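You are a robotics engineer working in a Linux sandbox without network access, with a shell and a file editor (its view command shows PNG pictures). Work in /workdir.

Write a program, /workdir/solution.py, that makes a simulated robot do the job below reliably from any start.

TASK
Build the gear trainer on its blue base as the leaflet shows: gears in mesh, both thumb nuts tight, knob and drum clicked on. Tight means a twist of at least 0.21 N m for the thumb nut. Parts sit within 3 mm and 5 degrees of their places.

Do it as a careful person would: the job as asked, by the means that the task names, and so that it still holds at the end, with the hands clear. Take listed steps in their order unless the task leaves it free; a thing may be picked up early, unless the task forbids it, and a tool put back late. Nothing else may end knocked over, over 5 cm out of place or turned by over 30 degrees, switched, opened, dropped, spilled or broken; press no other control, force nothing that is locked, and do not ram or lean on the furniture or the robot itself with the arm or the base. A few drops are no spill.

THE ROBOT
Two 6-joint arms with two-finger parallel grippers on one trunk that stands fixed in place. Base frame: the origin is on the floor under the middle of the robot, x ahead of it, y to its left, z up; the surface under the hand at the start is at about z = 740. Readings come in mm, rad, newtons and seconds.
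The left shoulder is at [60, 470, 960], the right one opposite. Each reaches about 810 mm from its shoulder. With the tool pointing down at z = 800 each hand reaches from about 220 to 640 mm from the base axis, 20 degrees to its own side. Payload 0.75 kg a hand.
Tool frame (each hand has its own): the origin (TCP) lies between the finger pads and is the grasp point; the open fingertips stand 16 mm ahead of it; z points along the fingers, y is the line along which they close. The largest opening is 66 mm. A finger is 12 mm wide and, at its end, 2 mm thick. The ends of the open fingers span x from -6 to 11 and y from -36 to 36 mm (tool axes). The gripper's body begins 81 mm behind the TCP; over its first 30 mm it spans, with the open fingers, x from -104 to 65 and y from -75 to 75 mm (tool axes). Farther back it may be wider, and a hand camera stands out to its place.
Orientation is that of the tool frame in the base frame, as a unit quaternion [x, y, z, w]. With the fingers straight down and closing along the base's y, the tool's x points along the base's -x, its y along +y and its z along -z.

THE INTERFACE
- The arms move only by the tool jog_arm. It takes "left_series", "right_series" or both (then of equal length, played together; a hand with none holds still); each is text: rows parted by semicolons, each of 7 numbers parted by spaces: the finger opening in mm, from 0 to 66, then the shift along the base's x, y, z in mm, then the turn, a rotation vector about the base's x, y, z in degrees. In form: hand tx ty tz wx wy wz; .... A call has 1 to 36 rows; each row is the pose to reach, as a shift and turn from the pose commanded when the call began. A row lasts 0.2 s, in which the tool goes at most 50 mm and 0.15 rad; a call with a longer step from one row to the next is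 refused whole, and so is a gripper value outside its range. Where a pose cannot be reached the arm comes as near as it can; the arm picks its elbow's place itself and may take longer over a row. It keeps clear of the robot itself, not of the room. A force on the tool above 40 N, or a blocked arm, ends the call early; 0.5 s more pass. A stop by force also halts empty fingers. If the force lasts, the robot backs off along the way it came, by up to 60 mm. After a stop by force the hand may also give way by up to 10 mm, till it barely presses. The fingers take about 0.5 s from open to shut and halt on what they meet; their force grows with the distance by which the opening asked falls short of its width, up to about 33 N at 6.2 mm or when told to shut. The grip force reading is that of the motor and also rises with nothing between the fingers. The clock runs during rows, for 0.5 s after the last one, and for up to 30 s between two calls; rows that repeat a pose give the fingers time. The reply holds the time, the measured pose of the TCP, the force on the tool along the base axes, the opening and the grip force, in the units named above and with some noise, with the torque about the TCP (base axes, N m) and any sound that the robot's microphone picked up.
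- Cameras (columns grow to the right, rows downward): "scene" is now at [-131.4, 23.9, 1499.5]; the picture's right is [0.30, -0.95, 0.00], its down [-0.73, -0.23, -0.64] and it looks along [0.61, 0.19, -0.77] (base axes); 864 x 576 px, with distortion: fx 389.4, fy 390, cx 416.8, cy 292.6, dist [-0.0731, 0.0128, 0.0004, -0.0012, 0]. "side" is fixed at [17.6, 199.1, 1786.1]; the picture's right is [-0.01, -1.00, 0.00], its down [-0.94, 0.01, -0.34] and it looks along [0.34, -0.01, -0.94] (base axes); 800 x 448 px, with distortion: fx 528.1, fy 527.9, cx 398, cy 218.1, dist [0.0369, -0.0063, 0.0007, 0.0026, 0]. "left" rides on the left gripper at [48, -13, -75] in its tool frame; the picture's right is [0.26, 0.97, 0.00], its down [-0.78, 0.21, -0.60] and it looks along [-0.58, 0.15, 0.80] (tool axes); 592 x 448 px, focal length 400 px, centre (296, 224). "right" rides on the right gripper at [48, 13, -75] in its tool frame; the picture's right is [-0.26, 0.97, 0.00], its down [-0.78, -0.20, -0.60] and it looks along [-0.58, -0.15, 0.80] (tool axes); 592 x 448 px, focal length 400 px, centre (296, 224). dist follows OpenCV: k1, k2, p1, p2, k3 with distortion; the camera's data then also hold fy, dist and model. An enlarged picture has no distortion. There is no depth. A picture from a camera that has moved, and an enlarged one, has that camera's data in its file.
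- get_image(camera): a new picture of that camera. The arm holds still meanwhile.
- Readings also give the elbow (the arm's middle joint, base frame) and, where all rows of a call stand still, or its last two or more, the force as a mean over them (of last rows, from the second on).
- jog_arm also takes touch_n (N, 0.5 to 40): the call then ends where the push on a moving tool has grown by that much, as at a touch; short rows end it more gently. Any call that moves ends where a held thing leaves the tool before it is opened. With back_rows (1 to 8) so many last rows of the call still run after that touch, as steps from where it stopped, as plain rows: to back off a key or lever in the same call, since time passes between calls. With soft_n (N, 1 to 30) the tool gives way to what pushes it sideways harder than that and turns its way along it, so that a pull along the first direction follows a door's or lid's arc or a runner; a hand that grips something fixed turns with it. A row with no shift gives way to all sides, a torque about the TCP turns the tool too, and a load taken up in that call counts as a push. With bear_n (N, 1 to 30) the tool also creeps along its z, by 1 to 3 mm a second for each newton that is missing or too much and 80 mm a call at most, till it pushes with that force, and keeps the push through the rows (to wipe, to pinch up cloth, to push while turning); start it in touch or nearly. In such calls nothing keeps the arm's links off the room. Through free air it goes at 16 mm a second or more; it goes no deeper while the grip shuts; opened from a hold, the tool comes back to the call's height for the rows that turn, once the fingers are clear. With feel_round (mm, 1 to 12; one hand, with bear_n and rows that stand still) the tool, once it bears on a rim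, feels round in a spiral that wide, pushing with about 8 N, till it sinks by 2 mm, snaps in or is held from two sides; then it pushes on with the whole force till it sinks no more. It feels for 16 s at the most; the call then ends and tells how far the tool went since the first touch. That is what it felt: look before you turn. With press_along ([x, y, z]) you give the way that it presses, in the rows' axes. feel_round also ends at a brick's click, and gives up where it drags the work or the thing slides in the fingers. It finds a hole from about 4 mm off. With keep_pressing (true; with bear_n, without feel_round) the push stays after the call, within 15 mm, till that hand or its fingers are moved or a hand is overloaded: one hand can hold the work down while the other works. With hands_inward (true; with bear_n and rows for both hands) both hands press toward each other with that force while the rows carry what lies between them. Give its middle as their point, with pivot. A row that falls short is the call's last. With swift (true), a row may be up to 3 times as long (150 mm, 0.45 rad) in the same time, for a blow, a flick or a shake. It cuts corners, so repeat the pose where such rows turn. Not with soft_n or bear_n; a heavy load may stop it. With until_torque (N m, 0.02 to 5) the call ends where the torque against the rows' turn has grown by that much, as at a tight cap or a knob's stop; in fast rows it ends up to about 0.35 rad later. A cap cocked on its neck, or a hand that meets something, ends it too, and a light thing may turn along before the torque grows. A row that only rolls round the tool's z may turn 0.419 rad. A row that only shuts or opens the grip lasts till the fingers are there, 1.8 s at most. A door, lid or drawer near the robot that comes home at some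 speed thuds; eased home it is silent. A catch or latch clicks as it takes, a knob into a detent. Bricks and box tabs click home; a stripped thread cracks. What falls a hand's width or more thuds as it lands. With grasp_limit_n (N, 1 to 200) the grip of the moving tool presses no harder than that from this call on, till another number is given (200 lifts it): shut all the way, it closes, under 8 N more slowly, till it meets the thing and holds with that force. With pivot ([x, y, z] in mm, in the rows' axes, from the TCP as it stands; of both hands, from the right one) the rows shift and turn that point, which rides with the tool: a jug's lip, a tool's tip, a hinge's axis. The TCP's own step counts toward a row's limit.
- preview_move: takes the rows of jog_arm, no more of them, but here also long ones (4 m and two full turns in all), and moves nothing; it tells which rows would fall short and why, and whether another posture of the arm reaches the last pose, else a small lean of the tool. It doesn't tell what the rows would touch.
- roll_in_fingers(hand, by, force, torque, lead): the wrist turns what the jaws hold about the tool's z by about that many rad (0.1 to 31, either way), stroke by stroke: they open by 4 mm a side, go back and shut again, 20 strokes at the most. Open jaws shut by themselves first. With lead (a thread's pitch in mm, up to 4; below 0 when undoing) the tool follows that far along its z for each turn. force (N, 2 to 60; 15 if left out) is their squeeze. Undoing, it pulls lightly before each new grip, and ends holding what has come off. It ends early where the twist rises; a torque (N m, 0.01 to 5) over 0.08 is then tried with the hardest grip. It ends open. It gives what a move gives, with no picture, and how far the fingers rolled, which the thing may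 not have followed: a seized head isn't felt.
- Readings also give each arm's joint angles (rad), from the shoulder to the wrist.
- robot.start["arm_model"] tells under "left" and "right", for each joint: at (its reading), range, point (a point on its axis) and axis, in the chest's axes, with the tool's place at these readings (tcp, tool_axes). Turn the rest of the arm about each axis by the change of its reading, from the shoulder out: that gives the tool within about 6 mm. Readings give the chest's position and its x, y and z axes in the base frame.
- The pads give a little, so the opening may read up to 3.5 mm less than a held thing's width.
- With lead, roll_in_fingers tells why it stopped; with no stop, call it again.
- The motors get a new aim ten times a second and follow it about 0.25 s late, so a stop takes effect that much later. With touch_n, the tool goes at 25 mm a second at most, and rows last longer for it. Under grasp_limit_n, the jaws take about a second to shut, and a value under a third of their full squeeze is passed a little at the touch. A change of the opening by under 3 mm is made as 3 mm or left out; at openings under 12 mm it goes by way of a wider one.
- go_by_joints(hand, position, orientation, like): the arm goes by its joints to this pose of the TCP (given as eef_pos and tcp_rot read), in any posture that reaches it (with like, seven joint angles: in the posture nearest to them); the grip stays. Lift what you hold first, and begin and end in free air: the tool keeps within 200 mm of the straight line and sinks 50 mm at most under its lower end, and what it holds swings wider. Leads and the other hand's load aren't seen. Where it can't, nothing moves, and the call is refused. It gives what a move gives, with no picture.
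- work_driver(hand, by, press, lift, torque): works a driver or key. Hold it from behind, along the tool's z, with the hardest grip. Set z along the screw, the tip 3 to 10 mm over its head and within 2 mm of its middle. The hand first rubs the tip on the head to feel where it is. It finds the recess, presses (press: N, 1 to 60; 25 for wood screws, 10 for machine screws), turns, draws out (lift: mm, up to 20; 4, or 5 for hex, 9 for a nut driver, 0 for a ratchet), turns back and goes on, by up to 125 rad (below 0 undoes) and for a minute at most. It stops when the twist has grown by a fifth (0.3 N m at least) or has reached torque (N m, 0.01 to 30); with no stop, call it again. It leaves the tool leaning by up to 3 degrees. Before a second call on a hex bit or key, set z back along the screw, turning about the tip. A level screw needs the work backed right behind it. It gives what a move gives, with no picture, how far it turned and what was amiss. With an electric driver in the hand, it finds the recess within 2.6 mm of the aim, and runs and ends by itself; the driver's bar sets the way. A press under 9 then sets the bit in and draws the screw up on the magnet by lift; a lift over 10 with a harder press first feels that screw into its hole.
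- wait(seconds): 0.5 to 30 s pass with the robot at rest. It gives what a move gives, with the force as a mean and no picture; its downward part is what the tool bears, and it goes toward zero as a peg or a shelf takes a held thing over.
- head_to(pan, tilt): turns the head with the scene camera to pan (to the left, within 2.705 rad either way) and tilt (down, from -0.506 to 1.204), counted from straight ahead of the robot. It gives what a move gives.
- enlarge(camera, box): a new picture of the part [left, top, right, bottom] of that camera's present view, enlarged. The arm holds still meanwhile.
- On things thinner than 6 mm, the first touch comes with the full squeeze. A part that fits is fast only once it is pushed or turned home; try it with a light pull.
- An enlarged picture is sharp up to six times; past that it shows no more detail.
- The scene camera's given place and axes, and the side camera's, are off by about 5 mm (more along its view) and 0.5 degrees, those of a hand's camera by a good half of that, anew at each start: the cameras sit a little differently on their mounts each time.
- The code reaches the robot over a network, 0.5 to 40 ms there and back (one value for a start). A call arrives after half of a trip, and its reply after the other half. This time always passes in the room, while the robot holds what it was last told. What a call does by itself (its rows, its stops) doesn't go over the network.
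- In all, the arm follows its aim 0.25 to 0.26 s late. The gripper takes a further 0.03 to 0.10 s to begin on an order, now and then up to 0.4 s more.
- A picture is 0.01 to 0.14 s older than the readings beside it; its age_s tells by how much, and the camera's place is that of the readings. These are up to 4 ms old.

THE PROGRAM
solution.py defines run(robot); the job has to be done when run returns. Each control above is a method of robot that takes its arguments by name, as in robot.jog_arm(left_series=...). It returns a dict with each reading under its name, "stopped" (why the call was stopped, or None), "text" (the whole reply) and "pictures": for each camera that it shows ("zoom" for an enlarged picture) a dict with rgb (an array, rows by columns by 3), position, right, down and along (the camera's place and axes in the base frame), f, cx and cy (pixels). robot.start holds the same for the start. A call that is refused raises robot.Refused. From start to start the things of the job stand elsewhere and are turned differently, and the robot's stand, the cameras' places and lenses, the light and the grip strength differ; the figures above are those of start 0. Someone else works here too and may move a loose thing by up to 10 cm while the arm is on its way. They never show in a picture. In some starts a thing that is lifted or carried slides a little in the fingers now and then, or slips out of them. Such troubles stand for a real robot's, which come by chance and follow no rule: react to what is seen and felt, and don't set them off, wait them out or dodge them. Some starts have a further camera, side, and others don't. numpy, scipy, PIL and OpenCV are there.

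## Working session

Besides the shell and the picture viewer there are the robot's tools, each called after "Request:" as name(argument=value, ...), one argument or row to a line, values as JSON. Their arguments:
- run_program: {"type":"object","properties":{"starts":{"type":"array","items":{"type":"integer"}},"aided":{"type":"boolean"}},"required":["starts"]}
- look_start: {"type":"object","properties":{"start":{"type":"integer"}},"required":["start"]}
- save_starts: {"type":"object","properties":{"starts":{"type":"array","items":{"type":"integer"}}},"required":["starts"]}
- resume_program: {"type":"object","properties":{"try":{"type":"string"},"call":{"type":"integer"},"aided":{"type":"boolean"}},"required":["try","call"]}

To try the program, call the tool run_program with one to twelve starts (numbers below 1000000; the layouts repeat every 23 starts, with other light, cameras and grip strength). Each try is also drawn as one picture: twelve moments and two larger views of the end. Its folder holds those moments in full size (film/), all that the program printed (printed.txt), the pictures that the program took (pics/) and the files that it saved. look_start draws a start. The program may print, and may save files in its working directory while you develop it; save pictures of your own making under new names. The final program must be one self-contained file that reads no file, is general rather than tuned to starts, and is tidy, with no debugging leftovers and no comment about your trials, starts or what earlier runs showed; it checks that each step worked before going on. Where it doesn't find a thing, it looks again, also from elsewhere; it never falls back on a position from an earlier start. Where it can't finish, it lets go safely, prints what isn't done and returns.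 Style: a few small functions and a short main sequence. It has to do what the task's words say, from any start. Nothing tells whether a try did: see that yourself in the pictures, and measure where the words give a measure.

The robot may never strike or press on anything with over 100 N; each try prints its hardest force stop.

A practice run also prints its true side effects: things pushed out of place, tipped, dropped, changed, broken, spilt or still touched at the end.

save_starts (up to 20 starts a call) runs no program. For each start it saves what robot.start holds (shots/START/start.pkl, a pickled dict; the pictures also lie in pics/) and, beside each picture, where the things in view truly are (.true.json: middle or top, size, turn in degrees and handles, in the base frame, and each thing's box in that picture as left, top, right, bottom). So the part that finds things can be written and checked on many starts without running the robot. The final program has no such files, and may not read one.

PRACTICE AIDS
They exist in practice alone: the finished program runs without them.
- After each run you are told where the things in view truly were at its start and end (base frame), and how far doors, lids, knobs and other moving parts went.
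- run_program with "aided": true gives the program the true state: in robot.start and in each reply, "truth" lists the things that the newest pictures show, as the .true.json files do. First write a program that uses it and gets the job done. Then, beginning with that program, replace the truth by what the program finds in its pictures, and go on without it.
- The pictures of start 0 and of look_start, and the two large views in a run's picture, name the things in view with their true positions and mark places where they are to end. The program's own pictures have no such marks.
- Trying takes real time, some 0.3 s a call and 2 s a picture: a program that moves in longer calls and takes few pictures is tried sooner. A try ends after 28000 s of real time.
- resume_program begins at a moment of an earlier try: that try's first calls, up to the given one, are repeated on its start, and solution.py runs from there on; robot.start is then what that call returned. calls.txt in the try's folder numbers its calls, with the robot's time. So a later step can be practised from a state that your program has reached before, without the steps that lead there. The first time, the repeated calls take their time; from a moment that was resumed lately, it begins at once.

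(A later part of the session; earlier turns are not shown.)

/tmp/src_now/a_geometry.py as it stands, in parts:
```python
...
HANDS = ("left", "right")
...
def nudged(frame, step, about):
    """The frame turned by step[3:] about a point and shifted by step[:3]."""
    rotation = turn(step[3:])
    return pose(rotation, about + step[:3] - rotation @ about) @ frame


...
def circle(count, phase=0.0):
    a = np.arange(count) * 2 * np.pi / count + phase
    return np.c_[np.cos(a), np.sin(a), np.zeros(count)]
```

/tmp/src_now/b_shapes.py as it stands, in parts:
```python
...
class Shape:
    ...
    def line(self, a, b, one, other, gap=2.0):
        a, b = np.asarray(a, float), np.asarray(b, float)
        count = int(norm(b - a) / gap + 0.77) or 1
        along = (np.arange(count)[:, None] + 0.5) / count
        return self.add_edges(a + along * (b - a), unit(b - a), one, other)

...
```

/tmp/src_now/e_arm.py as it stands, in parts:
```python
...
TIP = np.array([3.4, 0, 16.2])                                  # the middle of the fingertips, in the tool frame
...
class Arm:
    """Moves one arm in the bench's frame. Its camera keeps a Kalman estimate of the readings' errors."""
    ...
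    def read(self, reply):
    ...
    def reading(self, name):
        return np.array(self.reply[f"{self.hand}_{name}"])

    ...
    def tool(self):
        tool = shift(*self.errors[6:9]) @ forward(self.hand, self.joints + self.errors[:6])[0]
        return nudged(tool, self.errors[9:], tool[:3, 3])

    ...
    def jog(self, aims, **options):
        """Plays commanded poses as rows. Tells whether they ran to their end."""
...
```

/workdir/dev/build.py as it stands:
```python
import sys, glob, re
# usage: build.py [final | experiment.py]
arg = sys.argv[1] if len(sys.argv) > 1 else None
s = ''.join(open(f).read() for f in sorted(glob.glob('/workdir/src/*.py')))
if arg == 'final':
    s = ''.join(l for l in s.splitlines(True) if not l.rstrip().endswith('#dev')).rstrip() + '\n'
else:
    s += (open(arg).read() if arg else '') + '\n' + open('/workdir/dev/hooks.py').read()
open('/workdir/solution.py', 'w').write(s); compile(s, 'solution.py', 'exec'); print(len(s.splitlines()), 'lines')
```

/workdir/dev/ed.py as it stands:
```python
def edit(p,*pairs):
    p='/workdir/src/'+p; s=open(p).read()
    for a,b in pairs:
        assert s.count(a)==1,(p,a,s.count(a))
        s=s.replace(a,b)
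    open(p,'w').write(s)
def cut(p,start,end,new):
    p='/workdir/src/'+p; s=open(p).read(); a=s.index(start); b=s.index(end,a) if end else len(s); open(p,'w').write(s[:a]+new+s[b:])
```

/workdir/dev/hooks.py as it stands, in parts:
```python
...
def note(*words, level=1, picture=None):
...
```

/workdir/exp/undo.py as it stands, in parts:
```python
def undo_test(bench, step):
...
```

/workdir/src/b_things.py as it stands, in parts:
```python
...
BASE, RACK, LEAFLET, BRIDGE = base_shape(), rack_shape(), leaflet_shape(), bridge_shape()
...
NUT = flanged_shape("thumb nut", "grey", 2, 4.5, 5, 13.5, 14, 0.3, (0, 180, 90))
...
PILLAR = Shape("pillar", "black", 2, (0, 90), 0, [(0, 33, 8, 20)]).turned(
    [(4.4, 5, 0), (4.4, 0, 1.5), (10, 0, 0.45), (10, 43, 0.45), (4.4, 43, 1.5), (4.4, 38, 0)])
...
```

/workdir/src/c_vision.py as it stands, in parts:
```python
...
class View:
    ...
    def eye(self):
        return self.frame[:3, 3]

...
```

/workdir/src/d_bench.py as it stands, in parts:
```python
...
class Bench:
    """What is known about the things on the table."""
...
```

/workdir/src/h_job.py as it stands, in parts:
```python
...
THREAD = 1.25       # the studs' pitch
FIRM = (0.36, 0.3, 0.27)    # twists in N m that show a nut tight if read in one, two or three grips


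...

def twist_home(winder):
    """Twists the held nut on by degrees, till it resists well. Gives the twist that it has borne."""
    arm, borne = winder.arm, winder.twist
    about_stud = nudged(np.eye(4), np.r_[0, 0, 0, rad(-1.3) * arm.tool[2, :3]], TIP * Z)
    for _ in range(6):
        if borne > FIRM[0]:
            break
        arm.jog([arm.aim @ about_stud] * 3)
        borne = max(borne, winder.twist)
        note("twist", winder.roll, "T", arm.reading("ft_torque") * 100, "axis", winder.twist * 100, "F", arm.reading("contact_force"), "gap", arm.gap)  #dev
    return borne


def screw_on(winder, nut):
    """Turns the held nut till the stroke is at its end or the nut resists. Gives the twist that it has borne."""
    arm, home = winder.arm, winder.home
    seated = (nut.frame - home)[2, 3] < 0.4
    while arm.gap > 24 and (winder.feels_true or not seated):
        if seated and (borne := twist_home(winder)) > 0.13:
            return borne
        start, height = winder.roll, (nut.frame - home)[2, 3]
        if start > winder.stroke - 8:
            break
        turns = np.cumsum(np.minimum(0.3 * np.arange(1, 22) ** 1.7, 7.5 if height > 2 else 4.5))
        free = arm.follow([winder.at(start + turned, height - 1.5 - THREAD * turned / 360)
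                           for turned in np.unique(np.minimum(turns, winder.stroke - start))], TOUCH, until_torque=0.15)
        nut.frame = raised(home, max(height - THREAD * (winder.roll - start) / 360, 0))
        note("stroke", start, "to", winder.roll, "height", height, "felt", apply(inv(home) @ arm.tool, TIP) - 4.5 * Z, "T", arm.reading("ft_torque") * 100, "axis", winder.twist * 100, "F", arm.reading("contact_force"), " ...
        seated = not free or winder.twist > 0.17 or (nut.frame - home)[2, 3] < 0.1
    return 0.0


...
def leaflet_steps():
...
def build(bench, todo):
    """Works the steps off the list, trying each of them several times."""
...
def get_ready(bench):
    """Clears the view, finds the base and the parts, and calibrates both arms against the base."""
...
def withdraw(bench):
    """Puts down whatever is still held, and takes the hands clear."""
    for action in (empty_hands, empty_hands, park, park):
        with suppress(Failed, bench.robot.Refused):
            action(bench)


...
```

Request:
run_program(
  starts=[1007,1030,1000,1001,1002,1003,1004,1005,1006,1008],
  aided=true,
)

```text
start 1007: the program ran to its end; ended at 2001 s after 909 calls; force stops 0; side effects: none; picture: runs/054_start1007/film.png
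truly, at the start (base frame, mm): brass bush middle [441.0, 46.0, 748.0], turned 123.0 degrees; brass bush middle [474.0, 145.0, 748.0], turned 176.0 degrees; brass bush middle [374.0, 147.0, 748.0], turned 155.0 degrees; brass bush middle [328.0, -132.0, 748.0], turned 52.0 degrees; brass bush middle [446.0, 232.0, 748.0], turned -14.0 degrees; brass bush middle [338.0, -238.0, 748.0], turned -168.0 degrees; red gear shaft middle [620.0, -48.0, 782.0], turned 70.0 degrees; white gear shaft middle [706.0, 97.0, 772.0], turned 140.0 degrees; green gear shaft middle [529.0, 244.0, 782.0], turned -177.0 degrees; bearing bridge middle [424.0, -138.0, 745.0], turned 92.0 degrees; spacer pillar middle [545.0, -351.0, 762.0], turned 3.0 degrees; spacer pillar middle [593.0, -427.0, 762.0], turned -130.0 degrees; thumb nut middle [615.0, -302.0, 747.0], turned 88.0 degrees; thumb nut middle [386.0, -442.0, 747.0], turned -111.0 degrees; hand knob middle [345.0, -334.0, 748.0], turned -135.0 degrees; output drum middle [472.0, -368.0, 748.0], turned 116.0 degrees
truly, at the end (base frame, mm): brass bush middle [547.0, -188.0, 757.0], turned 88.0 degrees; brass bush middle [546.0, -92.0, 811.0], turned 0.0 degrees; brass bush middle [547.0, -140.0, 811.0], turned 169.0 degrees; brass bush middle [547.0, -140.0, 757.0], turned 23.0 degrees; brass bush middle [547.0, -188.0, 811.0], turned -83.0 degrees; brass bush middle [547.0, -92.0, 757.0], turned -142.0 degrees; red gear shaft middle [547.0, -92.0, 792.0], turned 100.0 degrees; white gear shaft middle [548.0, -140.0, 786.0], turned 177.0 degrees; green gear shaft middle [547.0, -188.0, 792.0], turned -90.0 degrees; bearing bridge middle [547.0, -140.0, 806.0], turned -90.0 degrees; spacer pillar middle [547.0, -36.0,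 780.0], turned -105.0 degrees; spacer pillar middle [547.0, -244.0, 780.0], turned -110.0 degrees; thumb nut middle [547.0, -244.0, 818.0], turned 135.0 degrees; thumb nut middle [547.0, -36.0, 818.0], turned 180.0 degrees; hand knob middle [547.0, -92.0, 831.0], turned 171.0 degrees; output drum middle [547.0, -188.0, 831.0], turned 133.0 degrees
Trying again: the bush isn't where it was
Trying again: the bush slipped out of the fingers
Trying again: the bush slipped out of the fingers

start 1030: the program ran to its end; ended at 1886 s after 876 calls; force stops 0; side effects: none; picture: runs/054_start1030/film.png
truly, at the start (base frame, mm): brass bush middle [441.0, 46.0, 748.0], turned 123.0 degrees; brass bush middle [474.0, 145.0, 748.0], turned 176.0 degrees; brass bush middle [374.0, 147.0, 748.0], turned 155.0 degrees; brass bush middle [328.0, -132.0, 748.0], turned 52.0 degrees; brass bush middle [446.0, 232.0, 748.0], turned -14.0 degrees; brass bush middle [338.0, -238.0, 748.0], turned -168.0 degrees; red gear shaft middle [620.0, -48.0, 782.0], turned 70.0 degrees; white gear shaft middle [706.0, 97.0, 772.0], turned 140.0 degrees; green gear shaft middle [529.0, 244.0, 782.0], turned -177.0 degrees; bearing bridge middle [424.0, -138.0, 745.0], turned 92.0 degrees; spacer pillar middle [545.0, -351.0, 762.0], turned 3.0 degrees; spacer pillar middle [593.0, -427.0, 762.0], turned -130.0 degrees; thumb nut middle [615.0, -302.0, 747.0], turned 88.0 degrees; thumb nut middle [386.0, -442.0, 747.0], turned -111.0 degrees; hand knob middle [345.0, -334.0, 748.0], turned -135.0 degrees; output drum middle [472.0, -368.0, 748.0], turned 116.0 degrees
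truly, at the end (base frame, mm): brass bush middle [547.0, -188.0, 757.0], turned 90.0 degrees; brass bush middle [547.0, -92.0, 811.0], turned 143.0 degrees; brass bush middle [547.0, -140.0, 811.0], turned 109.0 degrees; brass bush middle [547.0, -188.0, 811.0], turned -69.0 degrees; brass bush middle [547.0, -92.0, 757.0], turned -115.0 degrees; red gear shaft middle [547.0, -92.0, 792.0], turned 109.0 degrees; white gear shaft middle [547.0, -140.0, 786.0], turned 170.0 degrees; green gear shaft middle [547.0, -188.0, 792.0], turned -85.0 degrees; bearing bridge middle [547.0, -141.0, 806.0], turned -90.0 degrees; spacer pillar middle [547.0, -36.0, 780.0], turned -107.0 degrees; spacer pillar middle [547.0, -245.0, 780.0], turned -110.0 degrees; thumb nut middle [547.0, -244.0, 818.0], turned 136.0 degrees; thumb nut middle [547.0, -36.0, 818.0], turned 180.0 degrees; hand knob middle [547.0, -92.0, 831.0], turned 178.0 degrees; output drum middle [547.0, -188.0, 831.0], turned 134.0 degrees; red lead middle [409.0, -740.0, 743.0]

start 1000: the program ran to its end; ended at 1612 s after 779 calls; force stops 0; side effects: none; picture: runs/054_start1000/film.png
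truly, at the start (base frame, mm): brass bush middle [315.0, 206.0, 748.0], turned 91.0 degrees; brass bush middle [593.0, -39.0, 748.0], turned 75.0 degrees; brass bush middle [318.0, 87.0, 748.0], turned -141.0 degrees; brass bush middle [358.0, -122.0, 748.0], turned -71.0 degrees; brass bush middle [393.0, 187.0, 748.0], turned -63.0 degrees; brass bush middle [409.0, -70.0, 748.0], turned 163.0 degrees; red gear shaft middle [314.0, -244.0, 782.0], turned -116.0 degrees; white gear shaft middle [653.0, 128.0, 772.0], turned -48.0 degrees; green gear shaft middle [449.0, 117.0, 782.0], turned 9.0 degrees; bearing bridge middle [550.0, -451.0, 745.0], turned 91.0 degrees; spacer pillar middle [394.0, -194.0, 762.0], turned -136.0 degrees; spacer pillar middle [372.0, -251.0, 762.0], turned 25.0 degrees; thumb nut middle [623.0, -377.0, 747.0], turned 90.0 degrees; thumb nut middle [608.0, -266.0, 747.0], turned 135.0 degrees; hand knob middle [393.0, -446.0, 748.0], turned 174.0 degrees; output drum middle [646.0, -203.0, 748.0], turned 115.0 degrees
truly, at the end (base frame, mm): brass bush middle [497.0, -238.0, 811.0], turned 144.0 degrees; brass bush middle [497.0, -190.0, 811.0], turned 111.0 degrees; brass bush middle [497.0, -238.0, 757.0], turned 155.0 degrees; brass bush middle [497.0, -190.0, 757.0], turned -86.0 degrees; brass bush middle [497.0, -142.0, 811.0], turned -108.0 degrees; brass bush middle [497.0, -142.0, 757.0], turned 158.0 degrees; red gear shaft middle [497.0, -142.0, 792.0], turned -120.0 degrees; white gear shaft middle [497.0, -190.0, 786.0], turned 107.0 degrees; green gear shaft middle [497.0, -238.0, 792.0], turned 62.0 degrees; bearing bridge middle [497.0, -190.0, 806.0], turned 90.0 degrees; spacer pillar middle [497.0, -86.0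, 780.0], turned -155.0 degrees; spacer pillar middle [497.0, -294.0, 780.0], turned 9.0 degrees; thumb nut middle [497.0, -86.0, 818.0], turned 153.0 degrees; thumb nut middle [497.0, -294.0, 818.0], turned -173.0 degrees; hand knob middle [497.0, -142.0, 831.0], turned 154.0 degrees; output drum middle [497.0, -238.0, 831.0], turned 134.0 degrees

start 1001: the program ran to its end; ended at 1916 s after 902 calls; force stops 0; side effects: none; picture: runs/054_start1001/film.png
truly, at the start (base frame, mm): brass bush middle [344.0, 391.0, 748.0], turned 41.0 degrees; brass bush middle [566.0, 410.0, 748.0], turned -19.0 degrees; brass bush middle [281.0, 271.0, 748.0], turned 140.0 degrees; brass bush middle [629.0, 140.0, 748.0], turned -73.0 degrees; brass bush middle [297.0, 130.0, 748.0], turned 152.0 degrees; brass bush middle [293.0, 65.0, 748.0], turned 4.0 degrees; red gear shaft middle [351.0, 247.0, 782.0], turned 78.0 degrees; white gear shaft middle [437.0, 320.0, 772.0], turned -59.0 degrees; green gear shaft middle [483.0, 178.0, 782.0], turned 43.0 degrees; bearing bridge middle [383.0, -88.0, 745.0], turned 102.0 degrees; spacer pillar middle [295.0, -163.0, 762.0], turned 127.0 degrees; spacer pillar middle [520.0, -130.0, 762.0], turned -104.0 degrees; thumb nut middle [602.0, -243.0, 747.0], turned -35.0 degrees; thumb nut middle [612.0, 48.0, 747.0], turned -159.0 degrees; hand knob middle [636.0, -55.0, 748.0], turned -60.0 degrees; output drum middle [468.0, -203.0, 748.0], turned 153.0 degrees
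truly, at the end (base frame, mm): brass bush middle [497.0, 10.0, 811.0], turned 155.0 degrees; brass bush middle [497.0, 10.0, 757.0], turned -58.0 degrees; brass bush middle [497.0, 58.0, 811.0], turned -149.0 degrees; brass bush middle [497.0, -38.0, 811.0], turned -90.0 degrees; brass bush middle [497.0, 58.0, 757.0], turned -6.0 degrees; red gear shaft middle [497.0, 58.0, 792.0], turned 46.0 degrees; white gear shaft middle [497.0, 10.0, 786.0], turned 45.0 degrees; green gear shaft middle [497.0, -38.0, 792.0], turned -63.0 degrees; bearing bridge middle [497.0, 10.0, 806.0], turned 90.0 degrees; spacer pillar middle [497.0, 114.0, 780.0], turned 106.0 degrees; spacer pillar middle [497.0, -94.0, 780.0], turned -105.0 degrees; thumb nut middle [497.0, 114.0, 818.0], turned -48.0 degrees; thumb nut middle [497.0, -94.0, 818.0], turned 62.0 degrees; hand knob middle [497.0, 58.0, 831.0], turned -61.0 degrees; output drum middle [497.0, -38.0, 831.0], turned 131.0 degrees; red lead middle [359.0, -590.0, 743.0]
Trying again: the bush isn't where it was
Trying again: the thumb nut isn't where it was

start 1002: the program ran to its end; ended at 1880 s after 877 calls; force stops 0; side effects: none; picture: runs/054_start1002/film.png
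truly, at the start (base frame, mm): brass bush middle [544.0, 179.0, 748.0], turned -20.0 degrees; brass bush middle [673.0, 108.0, 748.0], turned 7.0 degrees; brass bush middle [292.0, -24.0, 748.0], turned 37.0 degrees; brass bush middle [381.0, 91.0, 748.0], turned 147.0 degrees; brass bush middle [381.0, -6.0, 748.0], turned 135.0 degrees; brass bush middle [283.0, 167.0, 748.0], turned 13.0 degrees; red gear shaft middle [605.0, 33.0, 782.0], turned -9.0 degrees; white gear shaft middle [641.0, 194.0, 772.0], turned -135.0 degrees; green gear shaft middle [704.0, 343.0, 782.0], turned 135.0 degrees; bearing bridge middle [370.0, 266.0, 745.0], turned -84.0 degrees; spacer pillar middle [542.0, -298.0, 762.0], turned -146.0 degrees; spacer pillar middle [552.0, -147.0, 762.0], turned -83.0 degrees; thumb nut middle [645.0, -230.0, 747.0], turned -103.0 degrees; thumb nut middle [356.0, -75.0, 747.0], turned -154.0 degrees; hand knob middle [591.0, -43.0, 748.0], turned 69.0 degrees; output drum middle [453.0, -194.0, 748.0], turned 84.0 degrees
truly, at the end (base frame, mm): brass bush middle [497.0, -38.0, 811.0], turned -71.0 degrees; brass bush middle [497.0, 58.0, 811.0], turned -54.0 degrees; brass bush middle [497.0, 10.0, 757.0], turned 59.0 degrees; brass bush middle [497.0, -38.0, 757.0], turned 106.0 degrees; brass bush middle [497.0, 58.0, 757.0], turned 170.0 degrees; brass bush middle [497.0, 10.0, 811.0], turned 152.0 degrees; red gear shaft middle [497.0, 58.0, 792.0], turned -53.0 degrees; white gear shaft middle [498.0, 10.0, 786.0], turned 178.0 degrees; green gear shaft middle [497.0, -38.0, 792.0], turned 108.0 degrees; bearing bridge middle [497.0, 10.0, 806.0], turned 90.0 degrees; spacer pillar middle [497.0, 114.0, 780.0], turned -79.0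 degrees; spacer pillar middle [497.0, -94.0, 780.0], turned -77.0 degrees; thumb nut middle [497.0, -94.0, 818.0], turned -56.0 degrees; thumb nut middle [497.0, 114.0, 818.0], turned -79.0 degrees; hand knob middle [497.0, 58.0, 831.0], turned 124.0 degrees; output drum middle [497.0, -38.0, 831.0], turned 59.0 degrees
Trying again: the bush slipped out of the fingers
Trying again: the bush isn't where it was

start 1003: the program ran to its end; ended at 1843 s after 857 calls; force stops 1, the hardest at 40 N; side effects: none; picture: runs/054_start1003/film.png
truly, at the start (base frame, mm): brass bush middle [712.0, 338.0, 748.0], turned 27.0 degrees; brass bush middle [373.0, 393.0, 748.0], turned 145.0 degrees; brass bush middle [339.0, 207.0, 748.0], turned -84.0 degrees; brass bush middle [330.0, 91.0, 748.0], turned 147.0 degrees; brass bush middle [555.0, 175.0, 748.0], turned 113.0 degrees; brass bush middle [573.0, 56.0, 748.0], turned -173.0 degrees; red gear shaft middle [423.0, 201.0, 782.0], turned 73.0 degrees; white gear shaft middle [373.0, 308.0, 776.0], turned -52.0 degrees; green gear shaft middle [644.0, 64.0, 782.0], turned 167.0 degrees; bearing bridge middle [332.0, -83.0, 745.0], turned -85.0 degrees; spacer pillar middle [457.0, -155.0, 762.0], turned 126.0 degrees; spacer pillar middle [274.0, -32.0, 762.0], turned -174.0 degrees; thumb nut middle [589.0, -57.0, 747.0], turned 16.0 degrees; thumb nut middle [524.0, -343.0, 747.0], turned 100.0 degrees; hand knob middle [513.0, -198.0, 748.0], turned 173.0 degrees; output drum middle [512.0, -287.0, 748.0], turned 76.0 degrees
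truly, at the end (base frame, mm): brass bush middle [497.0, -38.0, 811.0], turned 66.0 degrees; brass bush middle [497.0, 10.0, 811.0], turned 127.0 degrees; brass bush middle [497.0, 58.0, 757.0], turned -161.0 degrees; brass bush middle [497.0, 10.0, 757.0], turned 98.0 degrees; brass bush middle [497.0, 58.0, 811.0], turned 74.0 degrees; red gear shaft middle [497.0, 58.0, 792.0], turned 62.0 degrees; white gear shaft middle [498.0, 10.0, 786.0], turned -125.0 degrees; green gear shaft middle [497.0, -38.0, 792.0], turned 146.0 degrees; bearing bridge middle [497.0, 10.0, 806.0], turned 90.0 degrees; spacer pillar middle [497.0, -95.0, 780.0], turned 131.0 degrees; spacer pillar middle [497.0, 114.0, 780.0], turned -144.0 degrees; thumb nut middle [497.0, 114.0, 818.0], turned 42.0 degrees; thumb nut middle [497.0, -94.0, 818.0], turned 122.0 degrees; hand knob middle [497.0, 58.0, 831.0], turned 122.0 degrees; output drum middle [497.0, -38.0, 831.0], turned 132.0 degrees; red lead middle [359.0, -590.0, 743.0]
Trying again: the bush slipped out of the fingers
Trying again: the thumb nut slipped out of the fingers

start 1004: the program ran to its end; ended at 1640 s after 815 calls; force stops 0; side effects: none; picture: runs/054_start1004/film.png
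truly, at the start (base frame, mm): brass bush middle [256.0, 123.0, 748.0], turned 92.0 degrees; brass bush middle [213.0, 257.0, 748.0], turned -148.0 degrees; brass bush middle [252.0, 50.0, 748.0], turned -103.0 degrees; brass bush middle [273.0, 310.0, 748.0], turned -51.0 degrees; brass bush middle [208.0, -34.0, 748.0], turned -53.0 degrees; brass bush middle [556.0, 172.0, 748.0], turned -128.0 degrees; red gear shaft middle [530.0, 59.0, 782.0], turned 148.0 degrees; white gear shaft middle [406.0, 93.0, 776.0], turned -8.0 degrees; green gear shaft middle [494.0, -59.0, 770.0], turned -127.0 degrees; bearing bridge middle [316.0, -4.0, 745.0], turned -90.0 degrees; spacer pillar middle [240.0, -291.0, 762.0], turned 102.0 degrees; spacer pillar middle [571.0, -371.0, 762.0], turned 48.0 degrees; thumb nut middle [563.0, -143.0, 747.0], turned -11.0 degrees; thumb nut middle [234.0, -243.0, 747.0], turned -168.0 degrees; hand knob middle [536.0, -271.0, 748.0], turned -70.0 degrees; output drum middle [350.0, -344.0, 748.0], turned -42.0 degrees
truly, at the end (base frame, mm): brass bush middle [397.0, -138.0, 757.0], turned 138.0 degrees; brass bush middle [397.0, -138.0, 811.0], turned 36.0 degrees; brass bush middle [397.0, -90.0, 757.0], turned -93.0 degrees; brass bush middle [397.0, -90.0, 811.0], turned 76.0 degrees; brass bush middle [397.0, -42.0, 757.0], turned -118.0 degrees; brass bush middle [397.0, -42.0, 811.0], turned -158.0 degrees; red gear shaft middle [397.0, -42.0, 792.0], turned 119.0 degrees; white gear shaft middle [397.0, -90.0, 786.0], turned -89.0 degrees; green gear shaft middle [397.0, -138.0, 792.0], turned 179.0 degrees; bearing bridge middle [397.0, -90.0, 806.0], turned -90.0 degrees; spacer pillar middle [397.0, -194.0, 780.0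], turned 97.0 degrees; spacer pillar middle [397.0, 14.0, 780.0], turned 92.0 degrees; thumb nut middle [397.0, 14.0, 818.0], turned 58.0 degrees; thumb nut middle [397.0, -194.0, 818.0], turned -120.0 degrees; hand knob middle [397.0, -42.0, 831.0], turned -42.0 degrees; output drum middle [397.0, -138.0, 831.0], turned -29.0 degrees

start 1005: the program ran to its end; ended at 1594 s after 760 calls; force stops 0; side effects: none; picture: runs/054_start1005/film.png
truly, at the start (base frame, mm): brass bush middle [388.0, -14.0, 748.0], turned -49.0 degrees; brass bush middle [371.0, 186.0, 748.0], turned -105.0 degrees; brass bush middle [351.0, -76.0, 748.0], turned -18.0 degrees; brass bush middle [473.0, 195.0, 748.0], turned 133.0 degrees; brass bush middle [654.0, -206.0, 748.0], turned 42.0 degrees; brass bush middle [385.0, -152.0, 748.0], turned 19.0 degrees; red gear shaft middle [295.0, 195.0, 782.0], turned 16.0 degrees; white gear shaft middle [579.0, -6.0, 772.0], turned -42.0 degrees; green gear shaft middle [386.0, 96.0, 782.0], turned 68.0 degrees; bearing bridge middle [396.0, -315.0, 745.0], turned -62.0 degrees; spacer pillar middle [555.0, -228.0, 762.0], turned 156.0 degrees; spacer pillar middle [291.0, -361.0, 762.0], turned -35.0 degrees; thumb nut middle [641.0, -265.0, 747.0], turned -147.0 degrees; thumb nut middle [660.0, -508.0, 747.0], turned 1.0 degrees; hand knob middle [392.0, -579.0, 748.0], turned -34.0 degrees; output drum middle [592.0, -432.0, 748.0], turned -6.0 degrees
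truly, at the end (base frame, mm): brass bush middle [497.0, -238.0, 757.0], turned -84.0 degrees; brass bush middle [497.0, -142.0, 811.0], turned -151.0 degrees; brass bush middle [497.0, -142.0, 757.0], turned -41.0 degrees; brass bush middle [497.0, -238.0, 811.0], turned 69.0 degrees; brass bush middle [497.0, -190.0, 811.0], turned 56.0 degrees; brass bush middle [497.0, -190.0, 757.0], turned 6.0 degrees; red gear shaft middle [497.0, -142.0, 792.0], turned 40.0 degrees; white gear shaft middle [497.0, -190.0, 786.0], turned 30.0 degrees; green gear shaft middle [497.0, -238.0, 792.0], turned 107.0 degrees; bearing bridge middle [497.0, -190.0, 806.0], turned -90.0 degrees; spacer pillar middle [497.0, -294.0, 780.0], turned 152.0 degrees; spacer pillar middle [497.0, -86.0, 780.0], turned 60.0 degrees; thumb nut middle [497.0, -294.0, 818.0], turned -107.0 degrees; thumb nut middle [497.0, -86.0, 818.0], turned 92.0 degrees; hand knob middle [497.0, -142.0, 831.0], turned 21.0 degrees; output drum middle [497.0, -238.0, 831.0], turned 19.0 degrees
Trying again: the bush isn't where it was

start 1006: the program ran to its end; ended at 1998 s after 981 calls; force stops 0; side effects: none; picture: runs/054_start1006/film.png
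truly, at the start (base frame, mm): brass bush middle [294.0, 184.0, 748.0], turned 53.0 degrees; brass bush middle [430.0, 285.0, 748.0], turned -169.0 degrees; brass bush middle [327.0, 316.0, 748.0], turned -138.0 degrees; brass bush middle [496.0, 187.0, 748.0], turned 137.0 degrees; brass bush middle [628.0, 195.0, 748.0], turned -147.0 degrees; brass bush middle [309.0, 60.0, 748.0], turned 34.0 degrees; red gear shaft middle [609.0, 44.0, 782.0], turned 53.0 degrees; white gear shaft middle [435.0, 395.0, 776.0], turned 146.0 degrees; green gear shaft middle [635.0, 351.0, 782.0], turned 85.0 degrees; bearing bridge middle [392.0, 89.0, 745.0], turned 83.0 degrees; spacer pillar middle [322.0, -234.0, 762.0], turned 63.0 degrees; spacer pillar middle [602.0, -318.0, 762.0], turned -24.0 degrees; thumb nut middle [431.0, -222.0, 747.0], turned -48.0 degrees; thumb nut middle [626.0, -39.0, 747.0], turned 81.0 degrees; hand knob middle [577.0, -161.0, 748.0], turned 99.0 degrees; output drum middle [354.0, -106.0, 748.0], turned -5.0 degrees
truly, at the end (base frame, mm): brass bush middle [497.0, -38.0, 811.0], turned -180.0 degrees; brass bush middle [497.0, 58.0, 811.0], turned -58.0 degrees; brass bush middle [497.0, 10.0, 757.0], turned 146.0 degrees; brass bush middle [497.0, 10.0, 811.0], turned -169.0 degrees; brass bush middle [497.0, 58.0, 757.0], turned 95.0 degrees; red gear shaft middle [497.0, 58.0, 792.0], turned 104.0 degrees; white gear shaft middle [497.0, 10.0, 786.0], turned 44.0 degrees; green gear shaft middle [497.0, -38.0, 792.0], turned 10.0 degrees; bearing bridge middle [497.0, 10.0, 806.0], turned -90.0 degrees; spacer pillar middle [497.0, 113.0, 780.0], turned 107.0 degrees; spacer pillar middle [497.0, -94.0, 780.0], turned 1.0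 degrees; thumb nut middle [497.0, -94.0, 818.0], turned 62.0 degrees; thumb nut middle [497.0, 114.0, 818.0], turned 133.0 degrees; hand knob middle [497.0, 58.0, 831.0], turned 91.0 degrees; output drum middle [497.0, -38.0, 831.0], turned 21.0 degrees; red lead middle [359.0, -590.0, 743.0]
Trying again: the bush slipped out of the fingers
Trying again: the thumb nut slipped out of the fingers

start 1008: the program ran to its end; ended at 1537 s after 755 calls; force stops 0; side effects: none; picture: runs/054_start1008/film.png
truly, at the start (base frame, mm): brass bush middle [693.0, 276.0, 748.0], turned 89.0 degrees; brass bush middle [378.0, 275.0, 748.0], turned 59.0 degrees; brass bush middle [345.0, 210.0, 748.0], turned 51.0 degrees; brass bush middle [301.0, 288.0, 748.0], turned 164.0 degrees; brass bush middle [346.0, 87.0, 748.0], turned 71.0 degrees; brass bush middle [326.0, 425.0, 748.0], turned 82.0 degrees; red gear shaft middle [358.0, 341.0, 782.0], turned -14.0 degrees; white gear shaft middle [466.0, 245.0, 776.0], turned -20.0 degrees; green gear shaft middle [603.0, 195.0, 782.0], turned -32.0 degrees; bearing bridge middle [336.0, -82.0, 745.0], turned -44.0 degrees; spacer pillar middle [581.0, -155.0, 762.0], turned 50.0 degrees; spacer pillar middle [567.0, -20.0, 762.0], turned 96.0 degrees; thumb nut middle [297.0, -222.0, 747.0], turned -97.0 degrees; thumb nut middle [477.0, -212.0, 747.0], turned 102.0 degrees; hand knob middle [388.0, -249.0, 748.0], turned 114.0 degrees; output drum middle [558.0, 30.0, 748.0], turned 83.0 degrees
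truly, at the end (base frame, mm): brass bush middle [447.0, 12.0, 811.0], turned 26.0 degrees; brass bush middle [447.0, 12.0, 757.0], turned -7.0 degrees; brass bush middle [447.0, 108.0, 757.0], turned 49.0 degrees; brass bush middle [447.0, 60.0, 811.0], turned 83.0 degrees; brass bush middle [447.0, 60.0, 757.0], turned 77.0 degrees; brass bush middle [447.0, 108.0, 811.0], turned 61.0 degrees; red gear shaft middle [447.0, 108.0, 792.0], turned -36.0 degrees; white gear shaft middle [447.0, 60.0, 786.0], turned -31.0 degrees; green gear shaft middle [447.0, 12.0, 792.0], turned -55.0 degrees; bearing bridge middle [447.0, 60.0, 806.0], turned -90.0 degrees; spacer pillar middle [447.0, -44.0, 780.0], turned 64.0 degrees; spacer pillar middle [447.0, 164.0, 780.0], turned 22.0 degrees; thumb nut middle [447.0, -44.0, 818.0], turned -111.0 degrees; thumb nut middle [447.0, 164.0, 818.0], turned -167.0 degrees; hand knob middle [447.0, 108.0, 831.0], turned -66.0 degrees; output drum middle [447.0, 12.0, 831.0], turned 79.0 degrees
```

```bash
cd /workdir && for d in runs/054*; do echo "== $d"; grep -h -E "FAST|UNDO [-0-9]" $d/log.txt | sed 's/counted.*//; s/ 0\. / /g; s/  */ /g' | cut -c1-160; done
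```

```text
== runs/054_start1000
c489 t1074 FAST True [ 31. 38.] 
c611 t1381 FAST True [ 31.9 24.9 24. 42. ] 
c725 t1542 UNDO 104.00 right lean 0 peak 31.08 free 5.65
c777 t1605 UNDO -104.00 right lean 0 peak 42.99 free 4.91
== runs/054_start1001
c521 t1194 FAST True [ 31. 40.3] 
c715 t1626 FAST True [ 27. 32.9 45.2] 
c844 t1834 UNDO 104.00 left lean 0 peak 32.03 free 4.48
c900 t1908 UNDO -104.00 right lean 0 peak 44.91 free 4.68
== runs/054_start1002
c580 t1288 FAST True [ 37.9] 
c697 t1603 FAST True [ 13. 36.2] 
c820 t1799 UNDO 104.00 left lean 0 peak 32.94 free 7.06
c875 t1872 UNDO -104.00 right lean 0 peak 28.01 free 3.14
== runs/054_start1003
c544 t1199 FAST True [ 40.1] 
c674 t1558 FAST True [ 21. 37.] 
c800 t1760 UNDO 104.00 left lean 0 peak 31.17 free 6.19
c855 t1835 UNDO -104.00 right lean 0 peak 28.01 free 4.89
== runs/054_start1004
c523 t1084 FAST True [ 13. 36.7] 
c643 t1388 FAST True [ 53.3] 
c757 t1559 UNDO 104.00 left lean 0 peak 31.18 free 6.21
c813 t1633 UNDO -104.00 right lean 0 peak 38.86 free 1.87
== runs/054_start1005
c505 t1107 FAST True [ 14.1 33.3 34. ] 
c593 t1366 FAST True [ 39.7] 
c706 t1525 UNDO 104.00 right lean 0 peak 31.02 free 7.20
c758 t1587 UNDO -104.00 right lean 0 peak 38.89 free 6.34
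== runs/054_start1006
c629 t1316 FAST True [ 16.9 22.9 31.9 28.1 40. ] 
c783 t1698 FAST True [ 33.1 36. ] 
c923 t1917 UNDO 104.00 left lean 0 peak 28.07 free 2.84
c979 t1991 UNDO -104.00 right lean 0 peak 28.96 free 6.37
== runs/054_start1007
c651 t1491 FAST True [ 19.7 14.6 39.5] 
c738 t1760 FAST True [ 56.9] 
c855 t1931 UNDO 104.00 right lean 22 peak 31.39 free 1.88
c907 t1994 UNDO -104.00 right lean 0 peak 42.98 free 5.19
== runs/054_start1008
c462 t958 FAST True [ 55.1] 
c580 t1270 FAST True [ 41.9] 
c697 t1453 UNDO 104.00 left lean 0 peak 32.98 free 6.07
c753 t1528 UNDO -104.00 right lean 0 peak 31.93 free 5.94
== runs/054_start1030
c603 t1359 FAST True [ 18.8 18.6 39.8] 
c693 t1620 FAST True [ 50.2] 
c821 t1814 UNDO 104.00 right lean 22 peak 32.95 free 0.65
c874 t1878 UNDO -104.00 right lean 0 peak 41.12 free 7.63
```

```bash
cd /workdir && for d in runs/054_start1000 runs/054_start1007 runs/054_start1004; do grep -h -E "UNDO (roll|twist)" $d/log.txt | sed 's/  */ /g' | cut -c1-420; done
```

```text
c725 t1542 UNDO roll [ 10.2 10.2 9.4 9. 7.8 7. 6.8 5.9 5.7 5.2 4.2 3.9 3.5 2.8 2.5 1.5 0.7 -0.4 -1.1 -1.7 -2.9 -3.6 -4.5 -5. -6.1 -6.9 -8.3 -9.5 -11.4 -12.8 -14.6 -16. -17.2 -18.9 -20.3 -22.2 -23.5 -24.8 -26.6 -28. -29.4 -31.1 -32.6 -34.1 -35.6 -37. ]
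c725 t1542 UNDO twist [-7 8 10 9 4 9 13 8 8 20 19 18 30 22 31 30 26 25 19 21 16 13 12 12 8 9 4 6 9 7 6 5 8 7 5 5 5 4 6 4 6 5 6 7 4 6]
c777 t1605 UNDO roll [ 10.2 10.2 10.1 10.1 9.8 9.6 8.7 8.1 6.6 6.4 5.3 4. 3.3 2.3 1.4 1. -0.7 -1.4 -2.2 -2.5 -2.9 -4.3 -5.2 -5.3 -6.2 -6.9 -8.7 -10. -11.1 -13.2 -14.7 -16.1 -17.4 -19.1 -20.6 -21.7 -23.8 -25.1 -26.5 -27.9 -29.5 -30.9 -32. -33.9 -35.7 -37. ]
c777 t1605 UNDO twist [ 0 6 13 32 29 43 41 41 35 39 32 22 20 15 10 20 8 5 -1 2 8 0 0 7 2 7 2 -1 13 7 1 4 6 -2 4 13 3 3 4 3 4 0 12 3 7 3]
c855 t1931 UNDO roll [ 10.2 10.2 10.1 9.8 9.3 8.9 8.5 7.8 7.3 6.2 5.8 5.5 4.5 3.7 3.2 2.3 1.7 1. 0.3 -0.3 -1.7 -2.5 -3.1 -4.1 -4.2 -5.5 -6.9 -8.9 -10.2 -11.6 -12.9 -14.8 -16.2 -17.2 -19.6 -20.3 -22.2 -23.6 -25.2 -26.6 -27.7 -29.2 -31. -32.5 -34. -35.3]
c855 t1931 UNDO twist [ -9 -11 2 7 16 16 21 19 24 24 31 31 26 22 24 26 21 24 25 17 14 7 14 5 16 5 5 5 2 3 2 5 3 1 -5 2 2 -1 0 0 4 3 -1 2 0 2]
c907 t1994 UNDO roll [ 10.1 10. 9.9 9.4 8.9 8.5 7.4 6.8 5.6 5.4 4.6 3.8 3. 2.5 1.1 0.4 -0.1 -0.4 -1.3 -1.5 -2.1 -2.9 -3.3 -3.8 -4.3 -4.9 -6.2 -8. -9.6 -11.7 -13.8 -15.5 -17.5 -19.1 -20.6 -22.1 -23.4 -25.2 -26.5 -27.7 -29.9 -31.2 -32.4 -34.2 -35.6 -36.8]
c907 t1994 UNDO twist [-2 10 13 22 20 24 23 25 17 21 16 21 24 19 15 16 18 21 21 21 27 29 30 31 37 43 40 38 36 25 22 14 12 9 8 14 9 8 8 10 4 6 10 4 0 7]
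c757 t1559 UNDO roll [ 10.1 10. 9.7 9.3 8.1 7.2 7.1 6.6 6.1 5.1 5. 4.5 3.8 3. 2.2 1.4 0.6 -0.5 -1. -2.7 -3.2 -3.7 -4.9 -5.8 -6.1 -6.9 -8.3 -9.9 -11.5 -13.1 -14.5 -15.8 -17.2 -19.4 -20.5 -21.8 -23.6 -24.9 -26.3 -28.1 -29.6 -31.2 -32.7 -34.2 -35.9 -37. ]
c757 t1559 UNDO twist [ 0 6 13 15 12 3 12 18 24 18 23 29 31 30 31 27 23 21 19 9 12 10 6 3 7 6 4 2 8 5 10 9 8 7 6 9 4 5 6 6 5 5 9 9 5 5]
c813 t1633 UNDO roll [ 10.4 10.4 10.4 10.3 9.2 8.6 7.5 7.2 6.3 5.4 5. 3.3 3.2 2.1 1.2 1. 0.3 -0.2 -0.7 -1.3 -2. -2.5 -3.3 -3.7 -4.4 -5.1 -6.6 -8.8 -10.4 -12.4 -14.2 -15.9 -17.4 -19. -20.6 -22.2 -23.3 -25.3 -26.9 -28. -29.9 -31.1 -32.9 -34. -36.1 -37.6]
c813 t1633 UNDO twist [-2 14 20 25 32 28 17 30 29 25 27 13 25 17 20 22 21 25 24 28 33 34 28 39 24 36 34 31 23 25 14 13 11 13 10 3 9 7 0 11 -3 14 -2 7 -2 -3]
```

```bash
cd /workdir && cat > dev/undo_plot.py <<'E'
import re,glob,sys,numpy as np,cv2
rows=[]
for d in sorted(glob.glob(f'/workdir/runs/{sys.argv[1]}*')):
    t=open(d+'/log.txt').read()
    arr=lambda k:[np.array(m.split(),float) for m in re.findall(k+r' \[([^\]]*)\]',t)]
    fast=[a for a in arr('FAST True')]
    for r,w,f in zip(arr('UNDO roll'),arr('UNDO twist'),fast[-2:]): rows.append((d[-4:],r,w,f[f!=0]))
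W,H=350,190; img=np.full((H*((len(rows)+3)//4),W*4,3),255,np.uint8)
for k,(n,r,w,f) in enumerate(rows):
    ox,oy=k%4*W,k//4*H; P=lambda a,b:(int(ox+10+(12-a)*6.5),int(oy+H-25-b*3))
    for lv in (0,10,20,30,40,50): cv2.line(img,P(12,lv),P(-38,lv),(220,220,220),1)
    free=np.mean(w[-10:]); cv2.line(img,P(12,free+21),P(-38,free+21),(0,0,255),1)
    for a,b in zip(r,w): cv2.circle(img,P(a,b),2,(200,0,0),-1)
    sm=np.convolve(w,np.ones(3)/3,'same'); cv2.polylines(img,[np.array([P(a,b) for a,b in zip(r,sm)][1:-1])],False,(0,120,0),1)
    cv2.putText(img,f'{n} {f.round().astype(int)} net {sm.max()-free:.0f}',(ox+10,oy+14),0,0.45,(0,0,0),1)
    print(n,f.round(),'net3',round(sm.max()-free,1),'free',round(free,1),'sd',round(np.std(w[-10:]),1))
cv2.imwrite('/tmp/a.png',img)
E
python dev/undo_plot.py 054
```

```text
1000 [31. 38.] net3 23.7 free 5.3 sd 1.0
1000 [32. 25. 24. 42.] net3 37.5 free 4.2 sd 3.1
1001 [31. 40.] net3 24.5 free 5.5 sd 2.4
1001 [27. 33. 45.] net3 38.1 free 4.6 sd 1.7
1002 [38.] net3 24.7 free 7.0 sd 2.2
1002 [13. 36.] net3 21.9 free 3.1 sd 2.5
1003 [40.] net3 21.8 free 6.2 sd 2.2
1003 [21. 37.] net3 21.7 free 5.0 sd 2.4
1004 [13. 37.] net3 24.8 free 5.9 sd 1.6
1004 [53.] net3 29.9 free 3.8 sd 6.1
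1005 [14. 33. 34.] net3 19.2 free 7.1 sd 1.5
1005 [40.] net3 32.7 free 6.0 sd 4.2
1006 [17. 23. 32. 28. 40.] net3 23.0 free 3.3 sd 1.9
1006 [33. 36.] net3 21.6 free 6.1 sd 2.8
1007 [20. 15. 40.] net3 28.2 free 1.1 sd 1.6
1007 [57.] net3 33.7 free 6.6 sd 3.0
1008 [55.] net3 24.3 free 6.0 sd 1.4
1008 [42.] net3 24.6 free 5.1 sd 2.7
1030 [19. 19. 40.] net3 28.6 free 1.4 sd 4.1
1030 [50.] net3 31.1 free 7.6 sd 1.6
```

View /tmp/a.png

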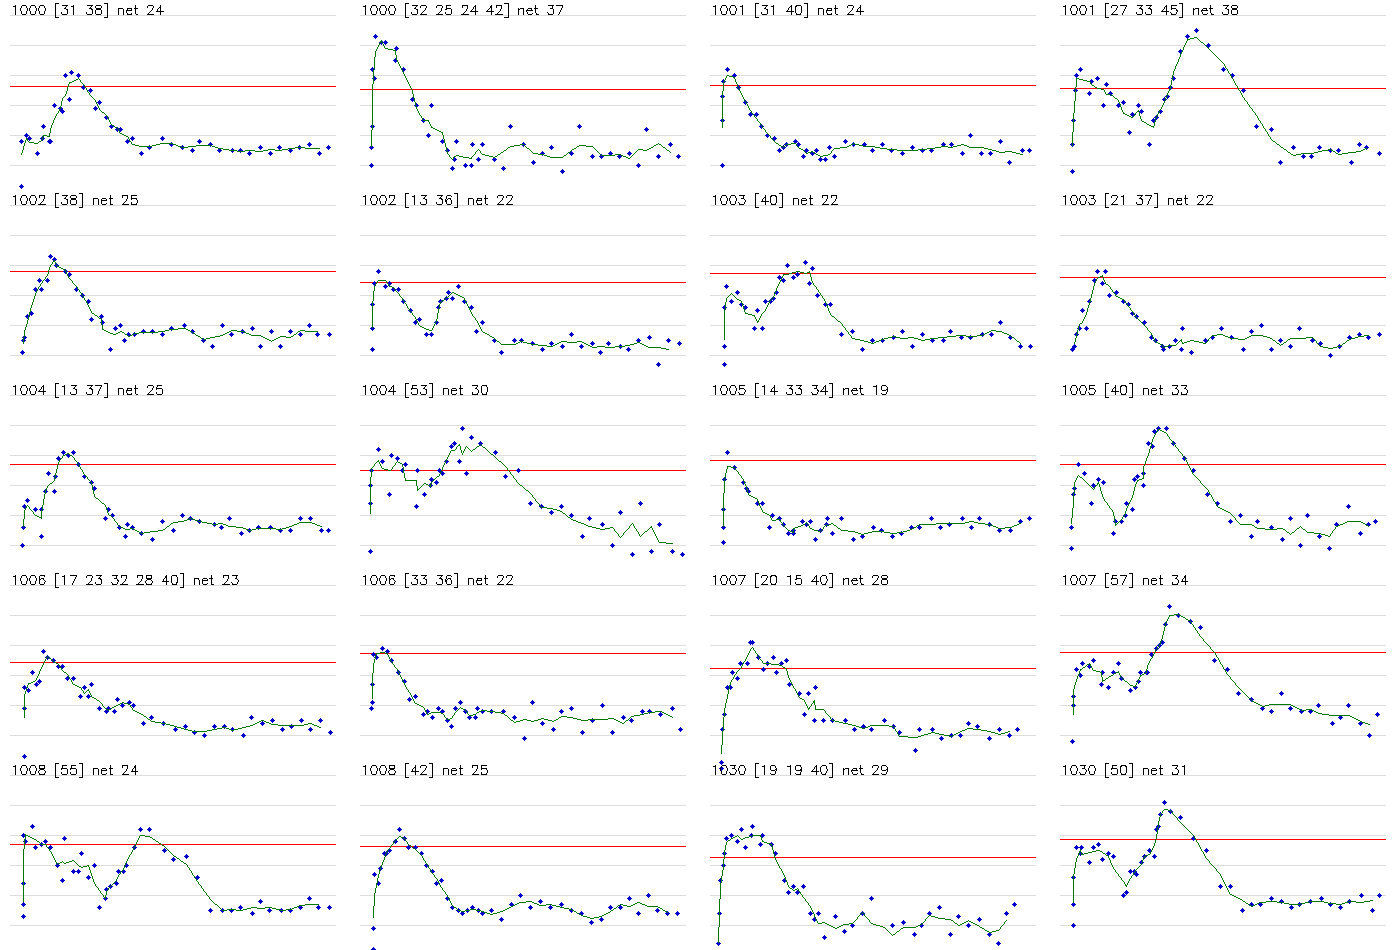

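```bash
cd /workdir
python - <<'E'
exec(open('/workdir/dev/ed.py').read())
s=open('/workdir/src/h_job.py').read()
a=s.index('def twist_home'); b=s.index('def screw_on')
new='''def twist_home(winder):
    """Twists the held nut on till it resists well, or the fingers have slid over a flat. Gives the twist it bore."""
    arm, twists, borne = winder.arm, [winder.twist], 0.0
    about_stud = nudged(np.eye(4), np.r_[0, 0, 0, rad(-1.3) * arm.tool[2, :3]], TIP * Z)
    while borne < FIRM[0] and len(twists) < (27 if borne > SEATED else 8) and arm.jog([arm.aim @ about_stud] * 3):
        twists.append(winder.twist)
        borne = max(borne, np.mean(twists[-3:]))
    note("twist", winder.roll, borne * 100, (np.array(twists) * 100).round().astype(int), "F", arm.reading("contact_force"), "gap", arm.gap)  #dev
    return borne


'''
s=s[:a]+new+s[b:]
s=s.replace('''FIRM = (0.36, 0.3, 0.27)    # twists in N m that show a nut tight if read in one, two or three grips
''','''SEATED = 0.13       # a twist in N m that is more than friction
FIRM = (0.45, 0.38, 0.33, 0.29)     # twists that show a nut tight if borne in one, two, three or four grips
''')
s=s.replace('(borne := twist_home(winder)) > 0.13','(borne := twist_home(winder)) > SEATED')
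open('/workdir/src/h_job.py','w').write(s)
u=open('/workdir/exp/undo.py').read()
u=u[:u.index('def run')]+'''class Enough(Exception): pass
_fit_part = fit_part
def fit_part(bench, todo):
    if todo[0].shape not in (PILLAR, BRIDGE, NUT): raise Enough
    _fit_part(bench, todo)
def shut_in_by(bench, part): return []

def run(robot):
    bench, steps = Bench(robot, [Arm(robot, hand) for hand in HANDS]), leaflet_steps()
    first = [s for s in steps if s.shape in (PILLAR, BRIDGE, NUT)]
    todo = first + [s for s in steps if s.shape not in (PILLAR, BRIDGE, NUT)]
    try:
        get_ready(bench)
        with suppress(Enough):
            build(bench, todo)
        for step in first[3:]:
            undo_test(bench, step)
    except (Failed, robot.Refused) as trouble:
        print(f"Not finished, as {trouble}.")
    withdraw(bench)
'''
open('/workdir/exp/undo2.py','w').write(u)
E
python dev/build.py exp/undo2.py
```

```text
2092 lines
```

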